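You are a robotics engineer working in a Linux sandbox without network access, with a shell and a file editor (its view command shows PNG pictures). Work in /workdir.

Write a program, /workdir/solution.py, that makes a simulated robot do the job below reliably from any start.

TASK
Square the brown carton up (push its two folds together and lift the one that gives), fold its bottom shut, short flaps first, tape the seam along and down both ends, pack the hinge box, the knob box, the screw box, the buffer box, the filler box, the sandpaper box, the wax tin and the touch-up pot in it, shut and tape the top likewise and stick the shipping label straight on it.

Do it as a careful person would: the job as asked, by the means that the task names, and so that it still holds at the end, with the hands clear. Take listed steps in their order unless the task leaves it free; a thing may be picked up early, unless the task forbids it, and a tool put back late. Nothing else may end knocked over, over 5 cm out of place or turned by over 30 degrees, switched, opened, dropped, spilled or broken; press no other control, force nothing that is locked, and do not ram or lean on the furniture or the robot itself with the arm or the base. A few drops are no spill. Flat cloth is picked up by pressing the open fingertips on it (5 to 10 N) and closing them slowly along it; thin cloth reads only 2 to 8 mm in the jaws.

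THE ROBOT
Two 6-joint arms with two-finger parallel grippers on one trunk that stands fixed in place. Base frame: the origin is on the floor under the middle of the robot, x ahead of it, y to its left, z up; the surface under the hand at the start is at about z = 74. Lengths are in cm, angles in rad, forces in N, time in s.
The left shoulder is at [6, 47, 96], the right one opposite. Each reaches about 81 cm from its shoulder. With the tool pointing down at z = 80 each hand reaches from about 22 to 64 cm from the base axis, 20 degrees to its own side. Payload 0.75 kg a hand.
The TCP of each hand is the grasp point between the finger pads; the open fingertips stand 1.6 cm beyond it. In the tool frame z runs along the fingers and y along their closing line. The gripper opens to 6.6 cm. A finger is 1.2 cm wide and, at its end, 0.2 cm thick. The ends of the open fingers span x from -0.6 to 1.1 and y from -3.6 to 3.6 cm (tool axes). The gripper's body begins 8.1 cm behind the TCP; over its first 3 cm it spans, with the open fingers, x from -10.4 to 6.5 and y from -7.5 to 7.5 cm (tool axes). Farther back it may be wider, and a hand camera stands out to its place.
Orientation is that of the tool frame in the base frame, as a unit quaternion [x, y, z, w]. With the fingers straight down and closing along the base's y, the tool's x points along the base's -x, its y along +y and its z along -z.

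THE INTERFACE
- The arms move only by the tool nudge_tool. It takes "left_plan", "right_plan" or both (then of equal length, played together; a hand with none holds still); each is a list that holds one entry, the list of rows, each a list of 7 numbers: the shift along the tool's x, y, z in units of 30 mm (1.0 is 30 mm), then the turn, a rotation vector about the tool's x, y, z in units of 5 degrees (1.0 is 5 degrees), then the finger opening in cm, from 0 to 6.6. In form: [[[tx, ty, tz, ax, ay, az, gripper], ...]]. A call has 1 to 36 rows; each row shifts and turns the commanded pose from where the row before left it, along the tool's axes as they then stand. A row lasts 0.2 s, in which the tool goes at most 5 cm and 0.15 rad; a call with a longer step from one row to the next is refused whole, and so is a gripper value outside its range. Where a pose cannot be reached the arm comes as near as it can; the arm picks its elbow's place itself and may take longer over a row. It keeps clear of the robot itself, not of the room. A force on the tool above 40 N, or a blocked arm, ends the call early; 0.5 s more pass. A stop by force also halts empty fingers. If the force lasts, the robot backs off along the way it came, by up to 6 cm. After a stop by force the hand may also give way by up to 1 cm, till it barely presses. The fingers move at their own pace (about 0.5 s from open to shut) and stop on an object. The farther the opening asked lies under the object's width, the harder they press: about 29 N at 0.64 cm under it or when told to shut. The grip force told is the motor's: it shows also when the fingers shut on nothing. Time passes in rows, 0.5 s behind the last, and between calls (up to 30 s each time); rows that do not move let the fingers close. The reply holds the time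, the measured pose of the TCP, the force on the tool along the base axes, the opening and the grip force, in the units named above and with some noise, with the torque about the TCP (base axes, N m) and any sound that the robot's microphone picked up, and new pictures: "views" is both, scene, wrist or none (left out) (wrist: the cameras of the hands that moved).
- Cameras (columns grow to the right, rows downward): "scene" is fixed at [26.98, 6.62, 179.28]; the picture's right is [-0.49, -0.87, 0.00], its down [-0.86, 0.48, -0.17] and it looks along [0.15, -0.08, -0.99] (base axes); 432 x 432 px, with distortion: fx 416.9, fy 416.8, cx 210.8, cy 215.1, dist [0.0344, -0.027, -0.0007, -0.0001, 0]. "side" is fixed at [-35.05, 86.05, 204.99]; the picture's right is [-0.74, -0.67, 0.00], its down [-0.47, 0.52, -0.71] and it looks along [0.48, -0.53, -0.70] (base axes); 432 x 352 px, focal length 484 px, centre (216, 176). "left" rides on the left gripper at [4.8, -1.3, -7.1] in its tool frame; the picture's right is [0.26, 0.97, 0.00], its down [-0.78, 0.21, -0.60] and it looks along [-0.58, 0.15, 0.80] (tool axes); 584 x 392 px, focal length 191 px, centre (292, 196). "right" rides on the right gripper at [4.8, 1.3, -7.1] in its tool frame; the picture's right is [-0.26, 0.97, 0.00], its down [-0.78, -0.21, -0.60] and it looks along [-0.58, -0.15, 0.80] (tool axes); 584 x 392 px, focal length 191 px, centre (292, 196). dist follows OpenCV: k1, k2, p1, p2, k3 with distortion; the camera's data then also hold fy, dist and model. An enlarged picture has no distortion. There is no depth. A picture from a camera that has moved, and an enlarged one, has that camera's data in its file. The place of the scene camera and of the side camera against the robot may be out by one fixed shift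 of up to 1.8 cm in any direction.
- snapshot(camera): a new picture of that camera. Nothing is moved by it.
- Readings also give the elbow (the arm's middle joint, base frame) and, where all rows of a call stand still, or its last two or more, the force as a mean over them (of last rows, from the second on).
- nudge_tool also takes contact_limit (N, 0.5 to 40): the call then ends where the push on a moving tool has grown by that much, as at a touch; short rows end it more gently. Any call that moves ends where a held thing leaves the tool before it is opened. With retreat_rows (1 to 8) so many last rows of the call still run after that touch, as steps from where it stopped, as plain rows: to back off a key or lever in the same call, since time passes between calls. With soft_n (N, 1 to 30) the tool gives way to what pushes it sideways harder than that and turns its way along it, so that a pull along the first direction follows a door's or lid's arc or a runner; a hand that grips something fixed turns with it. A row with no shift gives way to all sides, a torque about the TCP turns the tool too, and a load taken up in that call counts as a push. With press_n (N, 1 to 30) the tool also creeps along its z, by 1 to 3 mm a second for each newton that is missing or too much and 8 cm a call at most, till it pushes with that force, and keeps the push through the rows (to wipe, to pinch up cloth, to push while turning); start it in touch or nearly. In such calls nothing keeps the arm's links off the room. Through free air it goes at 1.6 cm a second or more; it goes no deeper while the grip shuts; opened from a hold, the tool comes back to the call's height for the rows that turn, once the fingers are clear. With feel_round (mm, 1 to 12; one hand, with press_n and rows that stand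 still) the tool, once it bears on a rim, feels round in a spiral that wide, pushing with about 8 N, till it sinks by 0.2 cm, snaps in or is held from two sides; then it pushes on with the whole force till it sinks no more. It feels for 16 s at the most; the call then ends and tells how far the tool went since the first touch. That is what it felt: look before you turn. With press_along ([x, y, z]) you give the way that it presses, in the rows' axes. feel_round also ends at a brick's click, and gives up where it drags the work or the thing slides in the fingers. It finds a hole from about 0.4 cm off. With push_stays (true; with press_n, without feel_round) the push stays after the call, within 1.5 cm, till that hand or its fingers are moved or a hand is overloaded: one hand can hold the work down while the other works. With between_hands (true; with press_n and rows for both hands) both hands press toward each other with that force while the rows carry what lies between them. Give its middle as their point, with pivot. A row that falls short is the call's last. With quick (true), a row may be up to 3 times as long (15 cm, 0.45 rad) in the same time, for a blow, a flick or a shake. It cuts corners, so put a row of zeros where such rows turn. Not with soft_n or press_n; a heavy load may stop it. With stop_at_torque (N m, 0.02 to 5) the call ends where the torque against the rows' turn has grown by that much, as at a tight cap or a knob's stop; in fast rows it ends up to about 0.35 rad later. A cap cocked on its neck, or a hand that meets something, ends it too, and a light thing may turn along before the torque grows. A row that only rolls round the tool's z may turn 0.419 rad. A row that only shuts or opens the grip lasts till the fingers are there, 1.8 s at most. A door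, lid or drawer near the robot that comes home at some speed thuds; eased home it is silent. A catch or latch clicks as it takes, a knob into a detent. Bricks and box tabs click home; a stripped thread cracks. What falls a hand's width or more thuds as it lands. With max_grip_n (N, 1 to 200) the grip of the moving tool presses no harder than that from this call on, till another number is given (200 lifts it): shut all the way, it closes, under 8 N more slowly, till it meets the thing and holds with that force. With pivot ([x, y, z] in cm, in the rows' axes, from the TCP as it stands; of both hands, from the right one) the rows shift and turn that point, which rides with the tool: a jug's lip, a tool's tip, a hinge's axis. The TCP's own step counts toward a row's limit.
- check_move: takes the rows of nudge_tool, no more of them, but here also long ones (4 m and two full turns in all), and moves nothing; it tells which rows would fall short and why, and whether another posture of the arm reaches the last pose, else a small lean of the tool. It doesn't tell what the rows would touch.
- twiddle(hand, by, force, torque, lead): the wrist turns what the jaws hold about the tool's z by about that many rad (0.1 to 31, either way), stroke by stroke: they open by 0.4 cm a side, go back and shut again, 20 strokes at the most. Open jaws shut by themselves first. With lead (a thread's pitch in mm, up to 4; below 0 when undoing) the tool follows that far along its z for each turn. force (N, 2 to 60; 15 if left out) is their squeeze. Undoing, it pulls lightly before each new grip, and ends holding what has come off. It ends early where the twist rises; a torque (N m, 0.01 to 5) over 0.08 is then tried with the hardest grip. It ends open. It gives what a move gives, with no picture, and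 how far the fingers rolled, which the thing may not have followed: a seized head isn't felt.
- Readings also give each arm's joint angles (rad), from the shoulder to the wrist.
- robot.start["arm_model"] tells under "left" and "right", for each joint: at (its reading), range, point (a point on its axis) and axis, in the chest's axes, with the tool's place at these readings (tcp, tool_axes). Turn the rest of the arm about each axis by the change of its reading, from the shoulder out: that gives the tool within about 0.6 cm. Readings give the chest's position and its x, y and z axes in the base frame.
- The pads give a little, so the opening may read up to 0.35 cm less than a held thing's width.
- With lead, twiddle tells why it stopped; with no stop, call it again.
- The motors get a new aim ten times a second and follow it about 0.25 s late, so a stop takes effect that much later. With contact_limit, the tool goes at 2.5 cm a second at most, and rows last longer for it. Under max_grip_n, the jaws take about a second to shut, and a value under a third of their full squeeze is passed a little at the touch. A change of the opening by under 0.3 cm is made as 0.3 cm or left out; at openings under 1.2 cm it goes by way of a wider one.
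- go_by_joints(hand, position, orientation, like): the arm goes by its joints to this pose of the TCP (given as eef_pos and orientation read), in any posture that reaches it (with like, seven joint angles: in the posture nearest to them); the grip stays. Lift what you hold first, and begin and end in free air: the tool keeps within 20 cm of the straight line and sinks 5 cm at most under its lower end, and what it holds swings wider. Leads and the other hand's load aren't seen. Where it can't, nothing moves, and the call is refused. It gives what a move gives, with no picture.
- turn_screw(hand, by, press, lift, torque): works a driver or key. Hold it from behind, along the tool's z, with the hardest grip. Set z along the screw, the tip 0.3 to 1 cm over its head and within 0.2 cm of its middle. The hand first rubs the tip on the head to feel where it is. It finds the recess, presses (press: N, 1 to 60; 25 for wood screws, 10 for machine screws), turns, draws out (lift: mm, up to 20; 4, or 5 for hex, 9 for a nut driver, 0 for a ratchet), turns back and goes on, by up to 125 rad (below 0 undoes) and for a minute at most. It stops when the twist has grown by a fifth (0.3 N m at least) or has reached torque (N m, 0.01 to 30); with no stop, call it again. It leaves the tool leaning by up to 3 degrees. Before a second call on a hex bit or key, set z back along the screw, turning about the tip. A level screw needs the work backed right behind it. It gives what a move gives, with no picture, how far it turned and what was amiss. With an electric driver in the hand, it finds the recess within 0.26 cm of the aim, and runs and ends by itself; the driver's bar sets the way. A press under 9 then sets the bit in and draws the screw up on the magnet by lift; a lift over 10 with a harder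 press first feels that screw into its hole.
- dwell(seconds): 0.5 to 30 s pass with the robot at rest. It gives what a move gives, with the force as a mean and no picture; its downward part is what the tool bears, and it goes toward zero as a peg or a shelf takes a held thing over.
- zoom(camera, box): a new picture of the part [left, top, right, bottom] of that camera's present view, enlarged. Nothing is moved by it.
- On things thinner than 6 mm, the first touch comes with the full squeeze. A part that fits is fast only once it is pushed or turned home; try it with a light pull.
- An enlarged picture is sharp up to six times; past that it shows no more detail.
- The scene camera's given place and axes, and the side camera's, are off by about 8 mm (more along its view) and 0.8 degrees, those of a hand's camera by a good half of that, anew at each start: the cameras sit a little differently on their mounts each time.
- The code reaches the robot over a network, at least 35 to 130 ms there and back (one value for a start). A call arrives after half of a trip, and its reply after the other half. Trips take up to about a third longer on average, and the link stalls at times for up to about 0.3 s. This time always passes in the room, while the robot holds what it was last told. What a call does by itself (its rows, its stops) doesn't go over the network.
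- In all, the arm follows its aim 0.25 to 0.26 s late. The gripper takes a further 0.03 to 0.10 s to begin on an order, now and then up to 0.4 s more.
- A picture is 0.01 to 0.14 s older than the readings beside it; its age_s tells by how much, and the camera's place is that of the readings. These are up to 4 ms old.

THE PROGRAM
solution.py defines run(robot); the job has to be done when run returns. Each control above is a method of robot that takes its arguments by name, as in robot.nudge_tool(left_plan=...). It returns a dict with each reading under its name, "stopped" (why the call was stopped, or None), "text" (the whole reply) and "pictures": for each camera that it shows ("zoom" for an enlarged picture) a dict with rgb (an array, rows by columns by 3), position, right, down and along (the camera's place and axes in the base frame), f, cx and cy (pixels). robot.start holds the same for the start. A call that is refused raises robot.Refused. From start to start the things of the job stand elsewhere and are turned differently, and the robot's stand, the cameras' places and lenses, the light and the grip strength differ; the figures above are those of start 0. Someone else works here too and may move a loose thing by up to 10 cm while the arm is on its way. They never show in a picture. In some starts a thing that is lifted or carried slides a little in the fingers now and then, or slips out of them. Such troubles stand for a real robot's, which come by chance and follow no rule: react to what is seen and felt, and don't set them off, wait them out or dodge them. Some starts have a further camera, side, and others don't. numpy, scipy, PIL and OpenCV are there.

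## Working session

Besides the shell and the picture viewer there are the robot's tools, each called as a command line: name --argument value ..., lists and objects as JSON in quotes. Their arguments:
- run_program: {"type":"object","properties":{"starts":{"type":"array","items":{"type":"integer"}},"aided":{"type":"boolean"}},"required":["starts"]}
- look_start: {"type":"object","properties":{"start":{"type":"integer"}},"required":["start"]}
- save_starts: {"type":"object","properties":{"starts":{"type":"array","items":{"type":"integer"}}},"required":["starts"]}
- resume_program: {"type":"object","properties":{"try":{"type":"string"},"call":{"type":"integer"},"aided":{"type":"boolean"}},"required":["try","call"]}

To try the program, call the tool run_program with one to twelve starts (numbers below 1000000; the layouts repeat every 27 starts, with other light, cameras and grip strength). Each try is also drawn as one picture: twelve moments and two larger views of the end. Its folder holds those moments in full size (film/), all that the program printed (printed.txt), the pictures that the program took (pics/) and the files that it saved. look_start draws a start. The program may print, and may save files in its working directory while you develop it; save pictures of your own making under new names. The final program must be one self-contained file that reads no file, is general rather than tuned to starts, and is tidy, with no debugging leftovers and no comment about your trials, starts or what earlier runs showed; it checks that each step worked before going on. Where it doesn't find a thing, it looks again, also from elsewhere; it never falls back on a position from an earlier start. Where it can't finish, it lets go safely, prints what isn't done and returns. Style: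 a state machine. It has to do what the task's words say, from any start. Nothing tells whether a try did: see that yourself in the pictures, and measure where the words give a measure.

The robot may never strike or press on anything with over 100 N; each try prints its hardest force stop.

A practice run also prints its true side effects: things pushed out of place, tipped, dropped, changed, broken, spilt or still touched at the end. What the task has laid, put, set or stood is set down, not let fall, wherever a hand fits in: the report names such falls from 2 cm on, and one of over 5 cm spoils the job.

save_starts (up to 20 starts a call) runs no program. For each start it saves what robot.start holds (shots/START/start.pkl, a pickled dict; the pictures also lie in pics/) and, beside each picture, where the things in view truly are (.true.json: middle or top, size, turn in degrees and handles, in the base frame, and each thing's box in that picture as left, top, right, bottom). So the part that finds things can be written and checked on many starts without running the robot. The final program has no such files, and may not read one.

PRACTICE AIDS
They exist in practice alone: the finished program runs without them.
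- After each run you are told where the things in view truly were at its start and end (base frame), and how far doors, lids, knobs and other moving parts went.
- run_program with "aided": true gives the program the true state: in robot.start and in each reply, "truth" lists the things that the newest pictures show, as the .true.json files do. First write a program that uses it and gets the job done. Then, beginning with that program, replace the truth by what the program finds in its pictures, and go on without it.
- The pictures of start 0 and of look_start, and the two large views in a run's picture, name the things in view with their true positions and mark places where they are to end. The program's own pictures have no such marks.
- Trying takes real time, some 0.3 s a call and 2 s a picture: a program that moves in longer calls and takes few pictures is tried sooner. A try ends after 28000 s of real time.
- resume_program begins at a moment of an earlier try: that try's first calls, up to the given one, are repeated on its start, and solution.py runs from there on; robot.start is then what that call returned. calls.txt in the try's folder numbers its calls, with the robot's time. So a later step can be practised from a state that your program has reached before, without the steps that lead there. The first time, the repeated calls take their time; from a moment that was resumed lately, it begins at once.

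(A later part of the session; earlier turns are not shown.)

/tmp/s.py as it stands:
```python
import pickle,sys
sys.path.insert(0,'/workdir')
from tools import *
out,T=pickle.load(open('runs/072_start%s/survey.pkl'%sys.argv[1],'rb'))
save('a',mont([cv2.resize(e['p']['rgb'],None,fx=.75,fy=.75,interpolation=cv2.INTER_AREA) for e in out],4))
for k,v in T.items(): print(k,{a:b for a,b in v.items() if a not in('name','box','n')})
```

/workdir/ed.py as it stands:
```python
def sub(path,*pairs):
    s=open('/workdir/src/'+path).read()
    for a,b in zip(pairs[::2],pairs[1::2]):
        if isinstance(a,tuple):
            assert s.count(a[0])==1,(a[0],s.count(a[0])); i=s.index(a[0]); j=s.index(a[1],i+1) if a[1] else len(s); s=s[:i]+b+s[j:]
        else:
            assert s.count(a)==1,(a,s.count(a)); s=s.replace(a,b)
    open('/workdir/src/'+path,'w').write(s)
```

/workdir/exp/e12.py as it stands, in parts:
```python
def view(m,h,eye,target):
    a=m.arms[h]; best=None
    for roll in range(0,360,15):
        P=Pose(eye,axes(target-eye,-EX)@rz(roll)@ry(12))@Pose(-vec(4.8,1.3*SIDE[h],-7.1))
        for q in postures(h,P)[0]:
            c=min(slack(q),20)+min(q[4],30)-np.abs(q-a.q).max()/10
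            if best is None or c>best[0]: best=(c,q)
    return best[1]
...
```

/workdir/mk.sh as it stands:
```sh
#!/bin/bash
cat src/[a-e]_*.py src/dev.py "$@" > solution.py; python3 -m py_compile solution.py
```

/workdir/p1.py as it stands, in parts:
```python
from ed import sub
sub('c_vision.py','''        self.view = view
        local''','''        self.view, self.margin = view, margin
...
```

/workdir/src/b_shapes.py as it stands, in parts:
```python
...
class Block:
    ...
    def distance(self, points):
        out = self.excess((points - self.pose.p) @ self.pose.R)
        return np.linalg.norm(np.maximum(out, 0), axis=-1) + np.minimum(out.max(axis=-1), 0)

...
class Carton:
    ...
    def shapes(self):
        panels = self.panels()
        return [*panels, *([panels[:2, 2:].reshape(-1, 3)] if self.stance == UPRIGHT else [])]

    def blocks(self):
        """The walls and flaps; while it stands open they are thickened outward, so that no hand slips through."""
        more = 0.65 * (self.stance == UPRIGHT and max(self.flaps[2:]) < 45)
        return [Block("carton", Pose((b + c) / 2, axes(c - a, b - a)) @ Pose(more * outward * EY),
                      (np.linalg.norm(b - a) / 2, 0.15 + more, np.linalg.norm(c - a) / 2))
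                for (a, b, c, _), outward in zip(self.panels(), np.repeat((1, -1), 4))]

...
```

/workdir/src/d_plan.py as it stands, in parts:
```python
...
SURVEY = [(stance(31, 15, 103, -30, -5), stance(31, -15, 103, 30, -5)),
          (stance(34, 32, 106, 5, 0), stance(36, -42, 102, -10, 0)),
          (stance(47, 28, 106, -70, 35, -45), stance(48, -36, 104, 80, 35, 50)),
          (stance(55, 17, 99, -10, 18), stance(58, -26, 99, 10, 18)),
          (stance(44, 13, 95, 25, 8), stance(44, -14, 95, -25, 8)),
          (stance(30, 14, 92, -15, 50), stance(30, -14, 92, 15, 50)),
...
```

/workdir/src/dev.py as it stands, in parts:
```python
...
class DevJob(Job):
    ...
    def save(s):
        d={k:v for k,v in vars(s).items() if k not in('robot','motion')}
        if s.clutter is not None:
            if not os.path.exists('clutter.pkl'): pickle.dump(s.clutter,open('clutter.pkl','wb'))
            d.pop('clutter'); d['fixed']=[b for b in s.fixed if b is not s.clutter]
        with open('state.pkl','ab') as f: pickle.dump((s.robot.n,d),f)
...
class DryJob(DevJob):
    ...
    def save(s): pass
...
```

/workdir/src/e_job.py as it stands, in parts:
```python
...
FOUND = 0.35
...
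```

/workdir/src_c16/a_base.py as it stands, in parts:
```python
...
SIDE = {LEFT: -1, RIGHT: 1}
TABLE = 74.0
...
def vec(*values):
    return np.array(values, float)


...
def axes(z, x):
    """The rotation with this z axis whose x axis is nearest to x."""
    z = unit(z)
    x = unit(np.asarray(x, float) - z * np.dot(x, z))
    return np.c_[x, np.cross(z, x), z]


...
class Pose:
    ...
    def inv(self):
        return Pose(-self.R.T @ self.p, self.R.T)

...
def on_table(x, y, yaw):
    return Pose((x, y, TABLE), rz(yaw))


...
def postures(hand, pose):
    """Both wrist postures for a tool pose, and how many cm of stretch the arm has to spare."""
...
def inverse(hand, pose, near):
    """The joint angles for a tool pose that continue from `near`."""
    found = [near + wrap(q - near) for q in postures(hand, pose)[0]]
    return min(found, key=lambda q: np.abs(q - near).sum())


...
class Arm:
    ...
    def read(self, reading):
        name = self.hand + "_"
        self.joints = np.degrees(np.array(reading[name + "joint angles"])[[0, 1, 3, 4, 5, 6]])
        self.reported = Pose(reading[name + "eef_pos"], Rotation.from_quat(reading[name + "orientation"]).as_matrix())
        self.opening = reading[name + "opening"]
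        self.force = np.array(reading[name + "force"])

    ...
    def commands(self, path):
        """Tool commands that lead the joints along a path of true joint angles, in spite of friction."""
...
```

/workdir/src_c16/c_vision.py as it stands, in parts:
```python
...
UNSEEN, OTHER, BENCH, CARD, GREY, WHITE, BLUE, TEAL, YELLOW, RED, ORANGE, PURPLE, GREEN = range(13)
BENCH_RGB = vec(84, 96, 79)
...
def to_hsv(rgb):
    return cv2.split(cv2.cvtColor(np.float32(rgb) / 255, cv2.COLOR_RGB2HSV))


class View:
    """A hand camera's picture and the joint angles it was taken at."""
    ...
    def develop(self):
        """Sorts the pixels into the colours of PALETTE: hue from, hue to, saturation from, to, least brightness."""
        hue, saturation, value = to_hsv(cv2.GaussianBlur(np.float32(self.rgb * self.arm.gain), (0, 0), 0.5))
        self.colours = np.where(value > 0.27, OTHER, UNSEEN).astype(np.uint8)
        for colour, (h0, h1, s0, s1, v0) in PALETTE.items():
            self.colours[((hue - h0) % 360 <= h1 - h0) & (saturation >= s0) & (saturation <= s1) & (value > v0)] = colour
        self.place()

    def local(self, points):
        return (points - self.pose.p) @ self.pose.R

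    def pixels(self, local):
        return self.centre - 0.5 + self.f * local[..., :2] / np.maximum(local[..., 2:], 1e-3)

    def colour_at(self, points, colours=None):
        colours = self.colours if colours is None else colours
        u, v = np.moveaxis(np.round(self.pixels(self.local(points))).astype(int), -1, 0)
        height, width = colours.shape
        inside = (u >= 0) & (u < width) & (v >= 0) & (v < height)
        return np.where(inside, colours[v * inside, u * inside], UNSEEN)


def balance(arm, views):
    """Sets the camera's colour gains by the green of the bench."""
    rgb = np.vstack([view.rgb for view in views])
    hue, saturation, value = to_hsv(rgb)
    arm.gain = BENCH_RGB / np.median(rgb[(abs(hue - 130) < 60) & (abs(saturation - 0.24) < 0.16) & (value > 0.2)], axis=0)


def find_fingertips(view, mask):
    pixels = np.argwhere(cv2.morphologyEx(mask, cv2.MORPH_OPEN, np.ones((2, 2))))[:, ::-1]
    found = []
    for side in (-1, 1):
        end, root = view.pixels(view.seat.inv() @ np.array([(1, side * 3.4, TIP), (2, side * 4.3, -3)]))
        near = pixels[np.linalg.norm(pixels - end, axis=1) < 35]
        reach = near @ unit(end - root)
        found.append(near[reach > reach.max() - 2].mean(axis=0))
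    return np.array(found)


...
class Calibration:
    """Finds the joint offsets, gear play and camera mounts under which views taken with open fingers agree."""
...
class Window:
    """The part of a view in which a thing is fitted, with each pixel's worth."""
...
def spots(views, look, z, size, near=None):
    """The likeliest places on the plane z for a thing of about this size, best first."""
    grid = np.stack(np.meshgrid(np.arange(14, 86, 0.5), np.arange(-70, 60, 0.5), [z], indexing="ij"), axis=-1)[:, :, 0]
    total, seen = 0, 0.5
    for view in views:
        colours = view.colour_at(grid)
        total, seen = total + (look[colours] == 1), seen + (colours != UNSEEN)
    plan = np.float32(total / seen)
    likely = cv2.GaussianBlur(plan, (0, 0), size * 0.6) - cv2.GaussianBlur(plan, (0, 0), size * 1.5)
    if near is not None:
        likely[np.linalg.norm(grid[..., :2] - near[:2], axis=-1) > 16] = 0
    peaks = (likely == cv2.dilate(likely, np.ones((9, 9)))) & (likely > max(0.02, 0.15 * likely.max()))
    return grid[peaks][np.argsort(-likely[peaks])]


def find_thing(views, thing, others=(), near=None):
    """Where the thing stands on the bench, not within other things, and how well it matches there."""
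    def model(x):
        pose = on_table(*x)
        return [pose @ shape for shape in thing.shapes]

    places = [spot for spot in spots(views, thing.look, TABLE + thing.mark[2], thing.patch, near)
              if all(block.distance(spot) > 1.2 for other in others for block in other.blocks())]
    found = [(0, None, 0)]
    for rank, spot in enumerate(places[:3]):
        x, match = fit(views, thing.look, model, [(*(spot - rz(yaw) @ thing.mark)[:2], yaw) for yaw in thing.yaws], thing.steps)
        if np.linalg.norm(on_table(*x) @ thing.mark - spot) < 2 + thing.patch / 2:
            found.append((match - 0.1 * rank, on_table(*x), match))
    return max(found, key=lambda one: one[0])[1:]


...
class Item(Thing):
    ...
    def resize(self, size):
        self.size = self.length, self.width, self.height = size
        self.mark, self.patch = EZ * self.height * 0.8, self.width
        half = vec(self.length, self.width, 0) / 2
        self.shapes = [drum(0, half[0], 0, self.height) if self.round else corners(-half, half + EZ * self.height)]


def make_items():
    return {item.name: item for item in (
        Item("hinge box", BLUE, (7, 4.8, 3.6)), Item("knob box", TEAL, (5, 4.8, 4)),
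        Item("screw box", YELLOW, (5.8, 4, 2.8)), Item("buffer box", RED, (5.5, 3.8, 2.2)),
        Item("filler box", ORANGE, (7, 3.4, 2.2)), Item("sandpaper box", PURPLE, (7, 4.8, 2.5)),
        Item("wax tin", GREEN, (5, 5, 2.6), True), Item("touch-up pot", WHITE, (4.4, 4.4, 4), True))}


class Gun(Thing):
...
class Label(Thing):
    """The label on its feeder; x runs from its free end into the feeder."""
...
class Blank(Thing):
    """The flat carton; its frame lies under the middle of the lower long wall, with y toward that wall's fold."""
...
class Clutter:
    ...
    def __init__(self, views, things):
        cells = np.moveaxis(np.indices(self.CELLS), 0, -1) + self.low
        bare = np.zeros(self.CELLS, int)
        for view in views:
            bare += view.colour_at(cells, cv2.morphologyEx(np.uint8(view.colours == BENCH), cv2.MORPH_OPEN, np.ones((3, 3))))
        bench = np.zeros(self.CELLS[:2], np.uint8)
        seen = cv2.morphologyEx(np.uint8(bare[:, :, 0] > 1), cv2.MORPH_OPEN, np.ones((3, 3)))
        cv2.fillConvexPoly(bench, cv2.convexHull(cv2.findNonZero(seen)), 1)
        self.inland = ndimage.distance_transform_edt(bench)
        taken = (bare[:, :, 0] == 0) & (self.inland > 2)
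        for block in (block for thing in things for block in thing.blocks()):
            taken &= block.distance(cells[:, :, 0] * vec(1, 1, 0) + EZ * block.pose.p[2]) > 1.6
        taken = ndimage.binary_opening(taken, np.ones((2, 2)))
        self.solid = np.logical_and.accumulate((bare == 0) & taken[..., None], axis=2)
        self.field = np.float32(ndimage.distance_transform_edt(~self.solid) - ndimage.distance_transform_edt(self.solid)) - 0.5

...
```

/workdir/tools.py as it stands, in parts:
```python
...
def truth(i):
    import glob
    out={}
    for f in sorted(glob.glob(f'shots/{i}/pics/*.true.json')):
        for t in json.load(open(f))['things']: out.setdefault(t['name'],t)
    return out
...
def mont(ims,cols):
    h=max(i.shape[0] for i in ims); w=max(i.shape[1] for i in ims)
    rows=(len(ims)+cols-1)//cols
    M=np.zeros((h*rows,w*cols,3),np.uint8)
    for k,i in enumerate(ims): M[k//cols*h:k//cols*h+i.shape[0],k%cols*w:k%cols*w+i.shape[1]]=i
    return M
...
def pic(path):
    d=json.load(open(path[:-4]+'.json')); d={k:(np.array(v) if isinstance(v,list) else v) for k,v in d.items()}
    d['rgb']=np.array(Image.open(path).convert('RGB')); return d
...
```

```bash
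cd /workdir; cat > t_sur.py <<'EOF'
import sys,glob,pickle,time,json,os,types
for f in ('a_base','b_shapes','c_vision','d_plan','e_job'): exec(open('/workdir/src/%s.py'%f).read())
m=types.ModuleType('devmod'); sys.modules['devmod']=m; vars(m).update({k:v for k,v in globals().items() if isinstance(v,type)})
from tools import save,mont,pic,truth
np.set_printoptions(precision=2,suppress=True,linewidth=200)
PAINT=np.uint8([(0,0,0),(255,0,255),(60,90,60),(180,140,90),(130,130,130),(255,255,255),(0,0,255),(0,200,200),(255,255,0),(255,0,0),(255,128,0),(140,0,200),(0,255,0)])
def load(run):
    arms=pickle.load(open(run+'/state.pkl','rb'))[1]['arms']; V=[]
    P={h:sorted(glob.glob(run+'/pics/*_%s.png'%h))[:9] for h in SIDE}
    cam=lambda p:Pose(p['position'],axes(p['along'],p['right']))
    seat={h:arms[h].reported.inv()@cam(pic(P[h][0])) for h in SIDE}
    for k,poses in enumerate(SURVEY):
        for h,pose in zip(SIDE,poses):
            a=arms[h]; g=postures(h,pose)[0][0]; a.commands(np.linspace(a.aim,g,10)[1:]); p=pic(P[h][k+1])
            a.reported=cam(p)@seat[h].inv(); a.joints=inverse(h,a.reported,g); V.append(View(a,p))
    return V
def calibrated(run):
    f='/tmp/sur_%s.pkl'%os.path.basename(run)
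    if os.path.exists(f):
        V=pickle.load(open(f,'rb'))
    else:
        V=load(run); Calibration(V); pickle.dump(V,open(f,'wb'))
    for h in SIDE:
        own=[v for v in V if v.arm.hand==h]; balance(own[0].arm,own)
    for v in V: v.develop()
    return V
def allruns():
    R={}
    for r in sorted(glob.glob('/workdir/runs/*')):
        if int(os.path.basename(r)[:3])>=73 and os.path.exists(r+'/state.pkl') and open(r+'/log.txt').readline().startswith('STATE survey'): R[int(r.split('start')[1])]=r
    return R
def things(V):
    out={}
    for t in (Blank(),Gun(),Label(),*make_items().values()):
        t.pose,t.match=find_thing(V,t,[o for o in out.values() if o.name!='flat carton' and o.match>FOUND]); out[t.name]=t
    return out
if __name__=='__main__':
    for k,run in sorted(allruns().items()):
        if sys.argv[1:] and str(k) not in sys.argv[1:]: continue
        V=calibrated(run); W=things(V); T=truth(k%27); o=''
        for n,t in W.items():
            c=T.get({'flat carton':'brown carton','tape gun':'red tape gun'}.get(n,n)); bad=t.pose is not None and c and np.linalg.norm(t.pose.p[:2]-c['centre'][:2])>2.5
            o+=' %s %.2f%s'%(n[:3],t.match,'!' if bad else '')
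        print(k,o,V[0].arm.gain,V[1].arm.gain,flush=True)
EOF
time python3 t_sur.py
```

```text
27  fla 0.84 tap 0.96 shi 0.94 hin 0.99 kno 0.63 scr 0.96 buf 0.94 fil 1.00 san 0.98 wax 0.67 tou 0.67 [1.09 1.1  1.16] [0.98 0.99 1.04]
28  fla 0.84 tap 0.95 shi 0.88 hin 0.92 kno 0.63 scr 0.95 buf 0.80 fil 0.99 san 0.95 wax 0.62 tou 0.78 [0.95 0.94 0.94] [0.89 0.91 0.9 ]
29  fla 0.82 tap 0.96 shi 0.93 hin 0.96 kno 0.90 scr 0.96 buf 0.93 fil 0.99 san 0.99 wax 0.66 tou 0.79 [0.94 1.   1.04] [0.94 1.   1.04]
30  fla 0.82 tap 0.97 shi 0.85 hin 0.94 kno 0.90 scr 0.89 buf 0.71 fil 1.00 san 0.90 wax 0.68 tou 0.77 [0.98 0.97 0.99] [1.   0.98 0.95]
31  fla 0.72 tap 0.85 shi 0.73 hin 0.92 kno 0.83 scr 0.87 buf 0.88 fil 0.92 san 0.97 wax 0.69 tou 0.83 [0.98 0.97 0.99] [0.87 0.86 0.85]
32  fla 0.64 tap 0.84 shi 0.83 hin 0.95 kno 0.82 scr 0.88 buf 0.89 fil 0.90 san 0.82 wax 0.54 tou 0.71 [0.91 0.87 0.83] [0.97 0.98 0.98]
33  fla 0.79 tap 0.93 shi 0.83 hin 0.93 kno 0.91 scr 0.96 buf 0.93 fil 0.98 san 0.98 wax 0.63 tou 0.63 [0.99 1.   1.  ] [0.97 0.94 0.95]
34  fla 0.76 tap 0.92 shi 0.86 hin 0.94 kno 0.82 scr 0.96 buf 0.92 fil 0.99 san 0.85 wax 0.60 tou 0.76 [1.11 1.1  1.07] [1.01 1.01 0.98]
35  fla 0.70 tap 0.91 shi 0.78 hin 0.95 kno 0.87 scr 0.93 buf 0.91 fil 0.97 san 0.94 wax 0.60 tou 0.75 [1.09 1.13 1.16] [1.01 1.04 1.07]
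36  fla 0.87 tap 0.92 shi 0.92 hin 0.96 kno 0.78 scr 0.98 buf 0.93 fil 0.99 san 0.98 wax 0.56 tou 0.82 [0.89 0.88 0.86] [0.89 0.93 0.94]
37  fla 0.79 tap 0.96 shi 0.96 hin 0.94 kno 0.83 scr 0.95 buf 0.91 fil 0.63 san 0.96 wax 0.65 tou 0.75 [0.59 0.6  0.6 ] [0.86 0.92 0.96]
38  fla 0.85 tap 0.88 shi 0.90 hin 0.93 kno 0.70 scr 0.92 buf 0.80 fil 0.96 san 0.87 wax 0.66 tou 0.78 [1.01 1.02 1.05] [0.99 0.98 0.98]
39  fla 0.75 tap 0.91 shi 0.89 hin 0.98 kno 0.87 scr 0.96 buf 0.94 fil 0.99 san 1.00 wax 0.62 tou 0.76 [0.95 0.94 0.92] [1.02 1.01 0.98]
43  fla 0.91 tap 0.92 shi 0.93 hin 0.97 kno 0.81 scr 0.95 buf 0.92 fil 1.00 san 0.95 wax 0.62 tou 0.84 [0.97 0.97 0.98] [0.89 0.91 0.92]
44  fla 0.84 tap 0.95 shi 0.85 hin 0.97 kno 0.91 scr 0.97 buf 0.92 fil 1.00 san 0.96 wax 0.66 tou 0.89 [1.06 1.04 1.04] [1.06 1.04 1.03]
47  fla 0.75 tap 0.87 shi 0.95 hin 0.98 kno 0.88 scr 0.96 buf 0.95 fil 0.99 san 0.84 wax 0.42 tou 0.87 [1.05 1.08 1.1 ] [0.9  0.94 0.96]
49  fla 0.81 tap 0.93 shi 0.88 hin 0.93 kno 0.66 scr 0.90 buf 0.91 fil 0.97 san 0.96 wax 0.65 tou 0.75 [0.93 0.98 1.03] [1.08 1.08 1.13]
51  fla 0.78 tap 0.88 shi 0.81 hin 0.82 kno 0.83 scr 0.93 buf 0.87 fil 0.94 san 0.90 wax 0.64 tou 0.57 [1.01 1.   0.96] [0.98 0.98 0.98]
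60  fla 0.73 tap 0.93 shi 0.67 hin 0.95 kno 0.87 scr 0.93 buf 0.92 fil 0.96 san 0.94 wax 0.64 tou 0.67 [1.12 1.1  1.11] [0.92 0.91 0.9 ]
62  fla 0.82 tap 0.94 shi 0.07! hin 0.82 kno 0.89 scr 0.76 buf 0.76 fil 0.94 san 0.58 wax 0.61 tou 0.79 [0.77 0.79 0.82] [0.54 0.58 0.55]
65  fla 0.83 tap 0.91 shi 0.89 hin 0.94 kno 0.66 scr 0.90 buf 0.86 fil 0.99 san 0.96 wax 0.74 tou 0.80 [1.15 1.17 1.2 ] [1.11 1.13 1.14]
66  fla 0.71 tap 0.91 shi 0.74 hin 0.96 kno 0.84 scr 0.94 buf 0.95 fil 0.98 san 0.97 wax 0.69 tou 0.75 [1.04 1.1  1.18] [1.06 1.13 1.23]
69  fla 0.81 tap 0.91 shi 0.88 hin 0.94 kno 0.88 scr 0.98 buf 0.85 fil 0.97 san 0.98 wax 0.58 tou 0.83 [1.   0.99 1.  ] [0.95 0.96 0.98]
70  fla 0.90 tap 0.93 shi 0.95 hin 0.98 kno 0.78 scr 0.95 buf 0.94 fil 1.00 san 0.96 wax 0.55 tou 0.83 [0.95 0.97 1.  ] [0.84 0.87 0.9 ]
71  fla 0.81 tap 0.95 shi 0.92 hin 0.98 kno 0.94 scr 0.97 buf 0.90 fil 1.00 san 0.94 wax 0.67 tou 0.86 [0.89 0.93 1.  ] [0.82 0.86 0.93]
75  fla 0.88 tap 0.95 shi 0.82 hin 0.96 kno 0.85 scr 0.95 buf 0.96 fil 0.98 san 0.99 wax 0.67 tou 0.82 [0.97 0.97 0.96] [0.97 0.98 1.01]
78  fla 0.77 tap 0.92 shi 0.83 hin 0.93 kno 0.86 scr 0.95 buf 0.88 fil 0.96 san 0.97 wax 0.68 tou 0.55 [0.99 0.99 1.01] [0.99 1.01 1.04]
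80  fla 0.82 tap 0.78 shi 0.77 hin 0.91 kno 0.76 scr 0.92 buf 0.95 fil 1.00 san 0.95 wax 0.57 tou 0.70 [0.81 0.84 0.88] [0.88 0.91 0.95]
83  fla 0.83 tap 0.94 shi 0.78 hin 0.91 kno 0.87 scr 0.96 buf 0.96 fil 1.00 san 0.88 wax 0.70 tou 0.82 [0.99 1.02 1.08] [0.97 0.99 1.05]
86  fla 0.59 tap 0.88 shi 0.74 hin 0.96 kno 0.83 scr 0.90 buf 0.89 fil 0.92 san 0.77 wax 0.51 tou 0.78 [1.09 1.1  1.07] [0.99 1.02 1.01]
real	2m13.244s
user	2m47.107s
sys	0m6.903s
```

```bash
cd /workdir; python3 - <<'EOF'
from ed import sub
sub('c_vision.py',
('    rgb = np.vstack([view.rgb for view in views])','\n\ndef find_fingertips'),
'''    points = np.mgrid[27:62:0.7, -50:35:0.7, TABLE:TABLE + 1].reshape(3, -1).T
    rgb = np.hstack([np.dstack([view.colour_at(points, band) for band in cv2.split(view.rgb)]) for view in views])
    hue, saturation, value = to_hsv(rgb)
    arm.gain = BENCH_RGB / np.median(rgb[(abs(hue - 130) < 65) & (abs(saturation - 0.27) < 0.18) & (value > 0.2)], axis=0)
''')
EOF
time python3 t_sur.py
```

```text
27  fla 0.84 tap 0.96 shi 0.95 hin 0.99 kno 0.60 scr 0.96 buf 0.93 fil 1.00 san 0.98 wax 0.68 tou 0.67 [1.05 1.07 1.11] [0.97 0.98 1.03]
28  fla 0.83 tap 0.94 shi 0.88 hin 0.92 kno 0.63 scr 0.95 buf 0.80 fil 0.99 san 0.95 wax 0.63 tou 0.78 [0.94 0.93 0.93] [0.91 0.92 0.92]
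29  fla 0.82 tap 0.96 shi 0.94 hin 0.96 kno 0.90 scr 0.96 buf 0.93 fil 0.99 san 0.99 wax 0.66 tou 0.80 [0.95 1.01 1.05] [0.93 0.99 1.03]
30  fla 0.81 tap 0.97 shi 0.88 hin 0.95 kno 0.90 scr 0.89 buf 0.73 fil 1.00 san 0.90 wax 0.67 tou 0.79 [0.95 0.94 0.96] [1.08 1.04 1.03]
31  fla 0.72 tap 0.84 shi 0.74 hin 0.92 kno 0.85 scr 0.87 buf 0.89 fil 0.92 san 0.97 wax 0.68 tou 0.82 [0.94 0.94 0.96] [0.88 0.87 0.88]
32  fla 0.65 tap 0.85 shi 0.85 hin 0.95 kno 0.83 scr 0.88 buf 0.88 fil 0.90 san 0.82 wax 0.55 tou 0.68 [0.88 0.84 0.81] [0.97 0.99 0.98]
33  fla 0.78 tap 0.93 shi 0.83 hin 0.93 kno 0.92 scr 0.96 buf 0.92 fil 0.98 san 0.98 wax 0.62 tou 0.63 [1.   1.01 1.01] [0.97 0.95 0.95]
34  fla 0.77 tap 0.92 shi 0.86 hin 0.94 kno 0.82 scr 0.96 buf 0.91 fil 0.99 san 0.85 wax 0.60 tou 0.73 [1.09 1.1  1.07] [1.01 1.01 0.96]
35  fla 0.71 tap 0.91 shi 0.79 hin 0.95 kno 0.88 scr 0.93 buf 0.91 fil 0.97 san 0.95 wax 0.59 tou 0.73 [1.08 1.12 1.16] [1.01 1.05 1.08]
36  fla 0.87 tap 0.92 shi 0.93 hin 0.96 kno 0.78 scr 0.98 buf 0.93 fil 0.99 san 0.98 wax 0.56 tou 0.83 [0.91 0.9  0.88] [0.88 0.91 0.92]
37  fla 0.79 tap 0.96 shi 0.97 hin 0.94 kno 0.83 scr 0.95 buf 0.91 fil 0.65 san 0.96 wax 0.66 tou 0.77 [0.59 0.59 0.6 ] [0.85 0.91 0.95]
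38  fla 0.85 tap 0.87 shi 0.90 hin 0.94 kno 0.70 scr 0.92 buf 0.81 fil 0.97 san 0.87 wax 0.66 tou 0.78 [1.02 1.03 1.07] [0.99 0.99 0.99]
39  fla 0.75 tap 0.91 shi 0.89 hin 0.98 kno 0.87 scr 0.96 buf 0.94 fil 0.99 san 1.00 wax 0.62 tou 0.76 [0.95 0.94 0.92] [1.01 1.   0.96]
43  fla 0.91 tap 0.93 shi 0.93 hin 0.97 kno 0.81 scr 0.95 buf 0.92 fil 1.00 san 0.95 wax 0.62 tou 0.83 [0.95 0.96 0.96] [0.89 0.91 0.93]
44  fla 0.85 tap 0.95 shi 0.87 hin 0.98 kno 0.91 scr 0.97 buf 0.94 fil 1.00 san 0.96 wax 0.66 tou 0.89 [1.08 1.04 1.04] [1.04 1.02 1.01]
47  fla 0.78 tap 0.87 shi 0.95 hin 0.98 kno 0.85 scr 0.96 buf 0.95 fil 0.99 san 0.83 wax 0.42 tou 0.83 [1.04 1.08 1.08] [0.91 0.96 0.98]
49  fla 0.81 tap 0.93 shi 0.88 hin 0.95 kno 0.68 scr 0.90 buf 0.92 fil 0.97 san 0.96 wax 0.64 tou 0.75 [0.93 0.98 1.04] [1.09 1.09 1.13]
51  fla 0.78 tap 0.88 shi 0.81 hin 0.82 kno 0.83 scr 0.92 buf 0.87 fil 0.94 san 0.90 wax 0.64 tou 0.54 [1.02 1.01 0.96] [0.97 0.98 0.96]
60  fla 0.73 tap 0.93 shi 0.70 hin 0.95 kno 0.87 scr 0.93 buf 0.91 fil 0.95 san 0.94 wax 0.64 tou 0.61 [1.11 1.1  1.11] [0.93 0.92 0.91]
62  fla 0.75 tap 0.92 shi 0.89 hin 0.95 kno 0.91 scr 0.95 buf 0.92 fil 0.98 san 0.97 wax 0.61 tou 0.72 [0.77 0.79 0.82] [0.88 0.85 0.88]
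65  fla 0.84 tap 0.91 shi 0.89 hin 0.94 kno 0.67 scr 0.90 buf 0.87 fil 0.99 san 0.96 wax 0.73 tou 0.79 [1.18 1.2  1.23] [1.09 1.13 1.14]
66  fla 0.71 tap 0.92 shi 0.73 hin 0.96 kno 0.84 scr 0.94 buf 0.94 fil 0.98 san 0.96 wax 0.70 tou 0.71 [1.02 1.09 1.16] [1.04 1.12 1.22]
69  fla 0.82 tap 0.91 shi 0.88 hin 0.94 kno 0.88 scr 0.98 buf 0.84 fil 0.96 san 0.98 wax 0.58 tou 0.82 [0.99 0.98 0.99] [0.95 0.97 0.99]
70  fla 0.90 tap 0.92 shi 0.95 hin 0.98 kno 0.77 scr 0.95 buf 0.93 fil 1.00 san 0.96 wax 0.55 tou 0.85 [0.98 0.99 1.01] [0.84 0.87 0.91]
71  fla 0.81 tap 0.95 shi 0.90 hin 0.97 kno 0.94 scr 0.97 buf 0.90 fil 1.00 san 0.93 wax 0.67 tou 0.85 [0.87 0.91 0.98] [0.79 0.83 0.91]
75  fla 0.89 tap 0.95 shi 0.82 hin 0.96 kno 0.85 scr 0.95 buf 0.96 fil 0.40! san 0.99 wax 0.66 tou 0.73 [0.94 0.96 0.96] [0.95 0.98 1.01]
78  fla 0.77 tap 0.92 shi 0.82 hin 0.93 kno 0.86 scr 0.95 buf 0.88 fil 0.96 san 0.97 wax 0.68 tou 0.55 [0.97 0.97 0.99] [0.99 1.01 1.04]
80  fla 0.82 tap 0.78 shi 0.78 hin 0.91 kno 0.77 scr 0.93 buf 0.95 fil 1.00 san 0.95 wax 0.57 tou 0.70 [0.82 0.85 0.89] [0.88 0.91 0.95]
83  fla 0.84 tap 0.93 shi 0.78 hin 0.91 kno 0.87 scr 0.96 buf 0.96 fil 1.00 san 0.87 wax 0.70 tou 0.77 [0.97 1.01 1.07] [0.95 0.99 1.05]
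86  fla 0.59 tap 0.88 shi 0.75 hin 0.96 kno 0.83 scr 0.90 buf 0.89 fil 0.93 san 0.77 wax 0.50 tou 0.77 [1.06 1.08 1.04] [0.97 1.   1.  ]
real	0m57.966s
user	0m57.287s
sys	0m0.994s
```

```bash
cd /workdir; cat > t5.py <<'EOF'
exec(open('t_sur.py').read().split("if __name__")[0])
R=allruns(); ims=[]
for k,run in sorted(R.items()):
    V=calibrated(run); T=truth(k%27); o=''; W=things(V); done=[]
    for n,t in W.items():
        c=T.get({'flat carton':'brown carton','tape gun':'red tape gun'}.get(n,n))
        if c and n not in('flat carton','tape gun'):
            pl=[s for s in spots(V,t.look,TABLE+t.mark[2],t.patch) if all(b.distance(s)>1.2 for x in done for b in x.blocks())]
            r=[i for i,s in enumerate(pl) if np.linalg.norm(s[:2]-c['centre'][:2])<3.5]
            if r[:1]!=[0]: o+=' %s rank %s of %d'%(n,r[:1],len(pl))
        if n!='flat carton': done.append(t)
    print(k,o) if o else 0
    if k in (47,86,75):
        t=W['wax tin' if k!=75 else 'filler box']; pts=t.pose@t.shapes[0]
        if k==75: pts=pts-t.pose.p*vec(1,1,0)+vec(*T['filler box']['centre'][:2],0)
        ws=sorted((Window(v,t.look,pts,3) for v in V),key=lambda w:-w.own*w.weight*w.zoom**2)[:4]
        for w in ws:
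            v=w.view; c=v.pixels(v.local(pts)).mean(0).astype(int); sl=np.s_[max(c[1]-30,0):c[1]+30,max(c[0]-30,0):c[0]+30]
            for im in (np.clip(v.rgb*v.arm.gain,0,255).astype(np.uint8),PAINT[v.colours]):
                im=cv2.resize(im[sl],None,fx=3,fy=3,interpolation=0); cv2.polylines(im,[cv2.convexHull(np.int32((v.pixels(v.local(pts))+.5-[sl[1].start,sl[0].start])*3))],True,(255,0,0),1); ims.append(im)
save('a',mont(ims,8))
EOF
python3 t5.py
```

```text
27  hinge box rank [1] of 8 filler box rank [1] of 9 sandpaper box rank [1] of 3
28  hinge box rank [] of 8 sandpaper box rank [] of 1
29  hinge box rank [] of 9
30  hinge box rank [1] of 10
34  hinge box rank [] of 11 filler box rank [1] of 6
35  filler box rank [] of 7 sandpaper box rank [1] of 2
36  sandpaper box rank [1] of 2
37  shipping label rank [1] of 11 filler box rank [1] of 4 sandpaper box rank [1] of 2
38  hinge box rank [2] of 13 screw box rank [1] of 2 sandpaper box rank [] of 1
39  hinge box rank [1] of 11
43  sandpaper box rank [] of 1
51  hinge box rank [] of 9
62  hinge box rank [1] of 11 screw box rank [1] of 2 filler box rank [] of 2 sandpaper box rank [1] of 2
65  hinge box rank [3] of 12
69  hinge box rank [3] of 11 filler box rank [1] of 4
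70  sandpaper box rank [] of 1
75  hinge box rank [1] of 13 screw box rank [1] of 2 filler box rank [] of 9
78  hinge box rank [2] of 13
83  hinge box rank [2] of 9 filler box rank [1] of 10
86  hinge box rank [2] of 8
```

View /workdir/v/a.png

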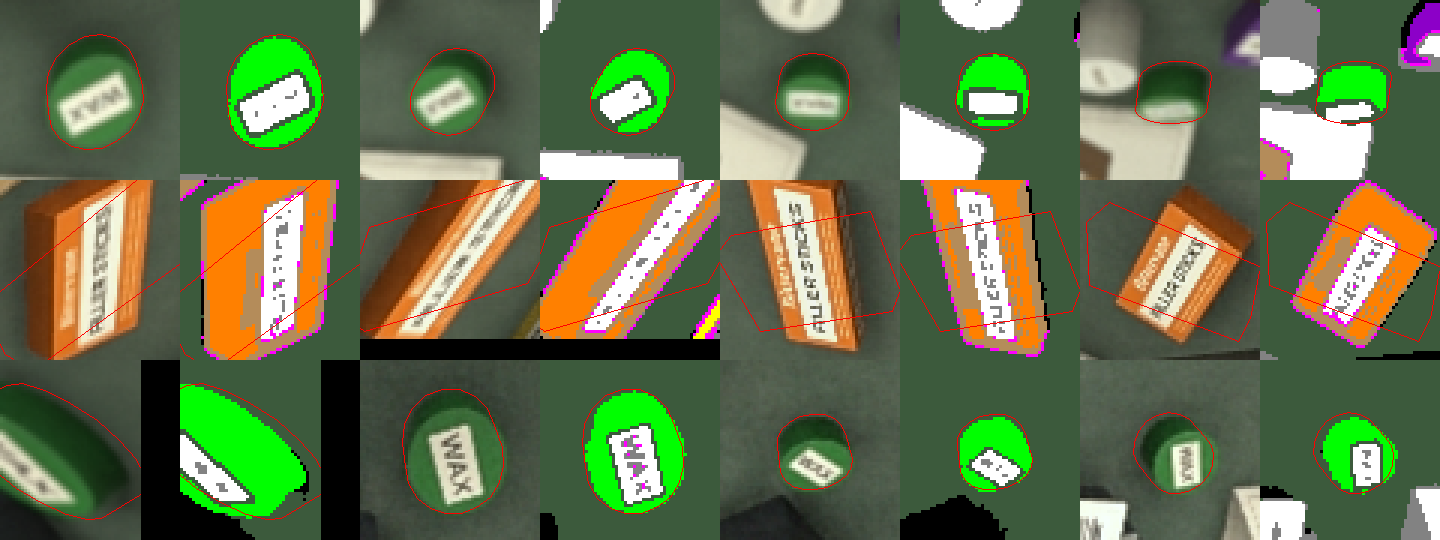

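```bash
cd /workdir; python3 - <<'EOF'
from ed import sub
sub('c_vision.py',
'''& (value > v0)] = colour
''','''& (value > v0)] = colour
        bench = np.uint8(self.colours == BENCH)
        self.colours[bench > cv2.dilate(cv2.erode(bench, np.ones((3, 3))), np.ones((3, 3)))] = OTHER
''',
"cv2.morphologyEx(np.uint8(view.colours == BENCH), cv2.MORPH_OPEN, np.ones((3, 3))))","view.colours == BENCH)",
"cv2.GaussianBlur(plan, (0, 0), size * 0.6) - cv2.GaussianBlur(plan, (0, 0), size * 1.5)",
"cv2.GaussianBlur(plan, (0, 0), size * 0.4 + 2) - cv2.GaussianBlur(plan, (0, 0), size * 1.2 + 3)",
"enumerate(places[:3])","enumerate(places[:7])",
'''            found.append((match - 0.1 * rank, on_table(*x), match))
''','''            found.append((match - 0.04 * rank, on_table(*x), match))
            if match > 0.85:
                break
''')
EOF
sed -i 's/^    if k in (47,86,75):/    if 0:/; s/^save(.*//' t5.py; python3 t5.py & python3 t_sur.py > /tmp/o.txt; wait; cut -c1-112 /tmp/o.txt
```

```text
27  hinge box rank [1] of 5 touch-up pot rank [2] of 31
28  hinge box rank [] of 6
30  hinge box rank [1] of 7
31  hinge box rank [1] of 4
32  hinge box rank [1] of 5
35  hinge box rank [1] of 8 filler box rank [] of 3
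36  hinge box rank [1] of 8
37  hinge box rank [1] of 8 filler box rank [] of 1
38  hinge box rank [] of 7 sandpaper box rank [] of 1
39  hinge box rank [1] of 10
44  hinge box rank [1] of 5
47  hinge box rank [1] of 6
49  hinge box rank [1] of 7
51  touch-up pot rank [1] of 26
62  hinge box rank [1] of 6 filler box rank [] of 1 sandpaper box rank [] of 1
66  hinge box rank [1] of 6
69  filler box rank [1] of 2
75  hinge box rank [1] of 8 filler box rank [] of 1
78  touch-up pot rank [2] of 32
86  hinge box rank [1] of 4
27  fla 0.85 tap 0.96 shi 0.95 hin 0.99 kno 0.78 scr 0.96 buf 0.93 fil 1.00 san 0.98 wax 0.79 tou 0.66 [1.05 1.0
28  fla 0.81 tap 0.95 shi 0.89 hin 0.92 kno 0.82 scr 0.95 buf 0.80 fil 0.99 san 0.95 wax 0.79 tou 0.79 [0.94 0.9
29  fla 0.81 tap 0.96 shi 0.94 hin 0.97 kno 0.92 scr 0.97 buf 0.93 fil 1.00 san 0.99 wax 0.78 tou 0.80 [0.95 1.0
30  fla 0.81 tap 0.97 shi 0.88 hin 0.95 kno 0.91 scr 0.89 buf 0.75 fil 1.00 san 0.91 wax 0.81 tou 0.79 [0.95 0.9
31  fla 0.73 tap 0.85 shi 0.73 hin 0.92 kno 0.87 scr 0.88 buf 0.89 fil 0.92 san 0.97 wax 0.80 tou 0.82 [0.94 0.9
32  fla 0.64 tap 0.85 shi 0.85 hin 0.94 kno 0.84 scr 0.88 buf 0.88 fil 0.90 san 0.82 wax 0.68 tou 0.68 [0.88 0.8
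33  fla 0.76 tap 0.93 shi 0.82 hin 0.93 kno 0.93 scr 0.96 buf 0.93 fil 0.99 san 0.98 wax 0.75 tou 0.63 [1.   1.0
34  fla 0.76 tap 0.92 shi 0.86 hin 0.94 kno 0.89 scr 0.96 buf 0.91 fil 0.99 san 0.92 wax 0.76 tou 0.73 [1.09 1.1
35  fla 0.71 tap 0.92 shi 0.78 hin 0.95 kno 0.88 scr 0.93 buf 0.91 fil 0.97 san 0.94 wax 0.73 tou 0.74 [1.08 1.1
36  fla 0.84 tap 0.92 shi 0.92 hin 0.96 kno 0.86 scr 0.98 buf 0.93 fil 0.99 san 0.99 wax 0.70 tou 0.84 [0.91 0.9
37  fla 0.78 tap 0.96 shi 0.97 hin 0.94 kno 0.84 scr 0.95 buf 0.92 fil 0.65 san 0.96 wax 0.80 tou 0.79 [0.59 0.5
38  fla 0.86 tap 0.88 shi 0.90 hin 0.93 kno 0.82 scr 0.92 buf 0.81 fil 0.96 san 0.87 wax 0.75 tou 0.79 [1.02 1.0
39  fla 0.74 tap 0.91 shi 0.89 hin 0.98 kno 0.91 scr 0.96 buf 0.95 fil 0.99 san 1.00 wax 0.74 tou 0.80 [0.95 0.9
43  fla 0.92 tap 0.93 shi 0.93 hin 0.97 kno 0.89 scr 0.95 buf 0.92 fil 1.00 san 0.95 wax 0.73 tou 0.83 [0.95 0.9
44  fla 0.84 tap 0.94 shi 0.87 hin 0.98 kno 0.91 scr 0.97 buf 0.93 fil 1.00 san 0.96 wax 0.79 tou 0.89 [1.08 1.0
47  fla 0.77 tap 0.87 shi 0.94 hin 0.98 kno 0.89 scr 0.96 buf 0.95 fil 0.99 san 0.83 wax 0.65 tou 0.84 [1.04 1.0
49  fla 0.79 tap 0.93 shi 0.88 hin 0.95 kno 0.78 scr 0.90 buf 0.92 fil 0.98 san 0.96 wax 0.75 tou 0.76 [0.93 0.9
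51  fla 0.79 tap 0.88 shi 0.80 hin 0.82 kno 0.83 scr 0.92 buf 0.87 fil 0.94 san 0.90 wax 0.77 tou 0.56 [1.02 1.0
60  fla 0.71 tap 0.93 shi 0.70 hin 0.95 kno 0.90 scr 0.93 buf 0.92 fil 0.95 san 0.94 wax 0.76 tou 0.61 [1.11 1.1
62  fla 0.78 tap 0.92 shi 0.89 hin 0.95 kno 0.91 scr 0.95 buf 0.92 fil 0.98 san 0.97 wax 0.73 tou 0.72 [0.77 0.7
65  fla 0.86 tap 0.92 shi 0.89 hin 0.94 kno 0.82 scr 0.90 buf 0.87 fil 0.99 san 0.96 wax 0.82 tou 0.80 [1.18 1.2
66  fla 0.72 tap 0.92 shi 0.72 hin 0.97 kno 0.86 scr 0.95 buf 0.94 fil 0.98 san 0.96 wax 0.80 tou 0.73 [1.02 1.0
69  fla 0.80 tap 0.91 shi 0.88 hin 0.94 kno 0.90 scr 0.98 buf 0.85 fil 0.96 san 0.99 wax 0.71 tou 0.82 [0.99 0.9
70  fla 0.92 tap 0.92 shi 0.95 hin 0.98 kno 0.86 scr 0.95 buf 0.93 fil 1.00 san 0.96 wax 0.69 tou 0.85 [0.98 0.9
71  fla 0.80 tap 0.95 shi 0.90 hin 0.98 kno 0.95 scr 0.97 buf 0.89 fil 1.00 san 0.93 wax 0.79 tou 0.85 [0.87 0.9
75  fla 0.89 tap 0.95 shi 0.83 hin 0.96 kno 0.88 scr 0.95 buf 0.96 fil 0.98 san 0.99 wax 0.78 tou 0.73 [0.94 0.9
78  fla 0.78 tap 0.92 shi 0.82 hin 0.93 kno 0.86 scr 0.95 buf 0.88 fil 0.96 san 0.97 wax 0.79 tou 0.55 [0.97 0.9
80  fla 0.87 tap 0.78 shi 0.77 hin 0.91 kno 0.79 scr 0.93 buf 0.95 fil 1.00 san 0.96 wax 0.71 tou 0.71 [0.82 0.8
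83  fla 0.81 tap 0.94 shi 0.78 hin 0.91 kno 0.90 scr 0.96 buf 0.96 fil 1.00 san 0.89 wax 0.81 tou 0.78 [0.97 1.0
86  fla 0.59 tap 0.88 shi 0.75 hin 0.96 kno 0.84 scr 0.90 buf 0.89 fil 0.93 san 0.78 wax 0.63 tou 0.77 [1.06 1.0
```

```bash
cd /workdir && cat x.py && ./mk.sh x.py && wc -l solution.py src/*.py && python -c "import ast;ast.parse(open('solution.py').read())" && ls runs | tail -5
```

```text
SABOTAGE=True
TRUE_ROLLER=True
STOP_AT="turn_over"
CUT=620
  2651 solution.py
   393 src/a_base.py
   147 src/b_shapes.py
   433 src/c_vision.py
   547 src/d_plan.py
   227 src/dev.py
   900 src/e_job.py
    38 src/kin.py
    31 src/x0.py
  5367 total
090_start75
090_start78
090_start80
090_start83
090_start86
```

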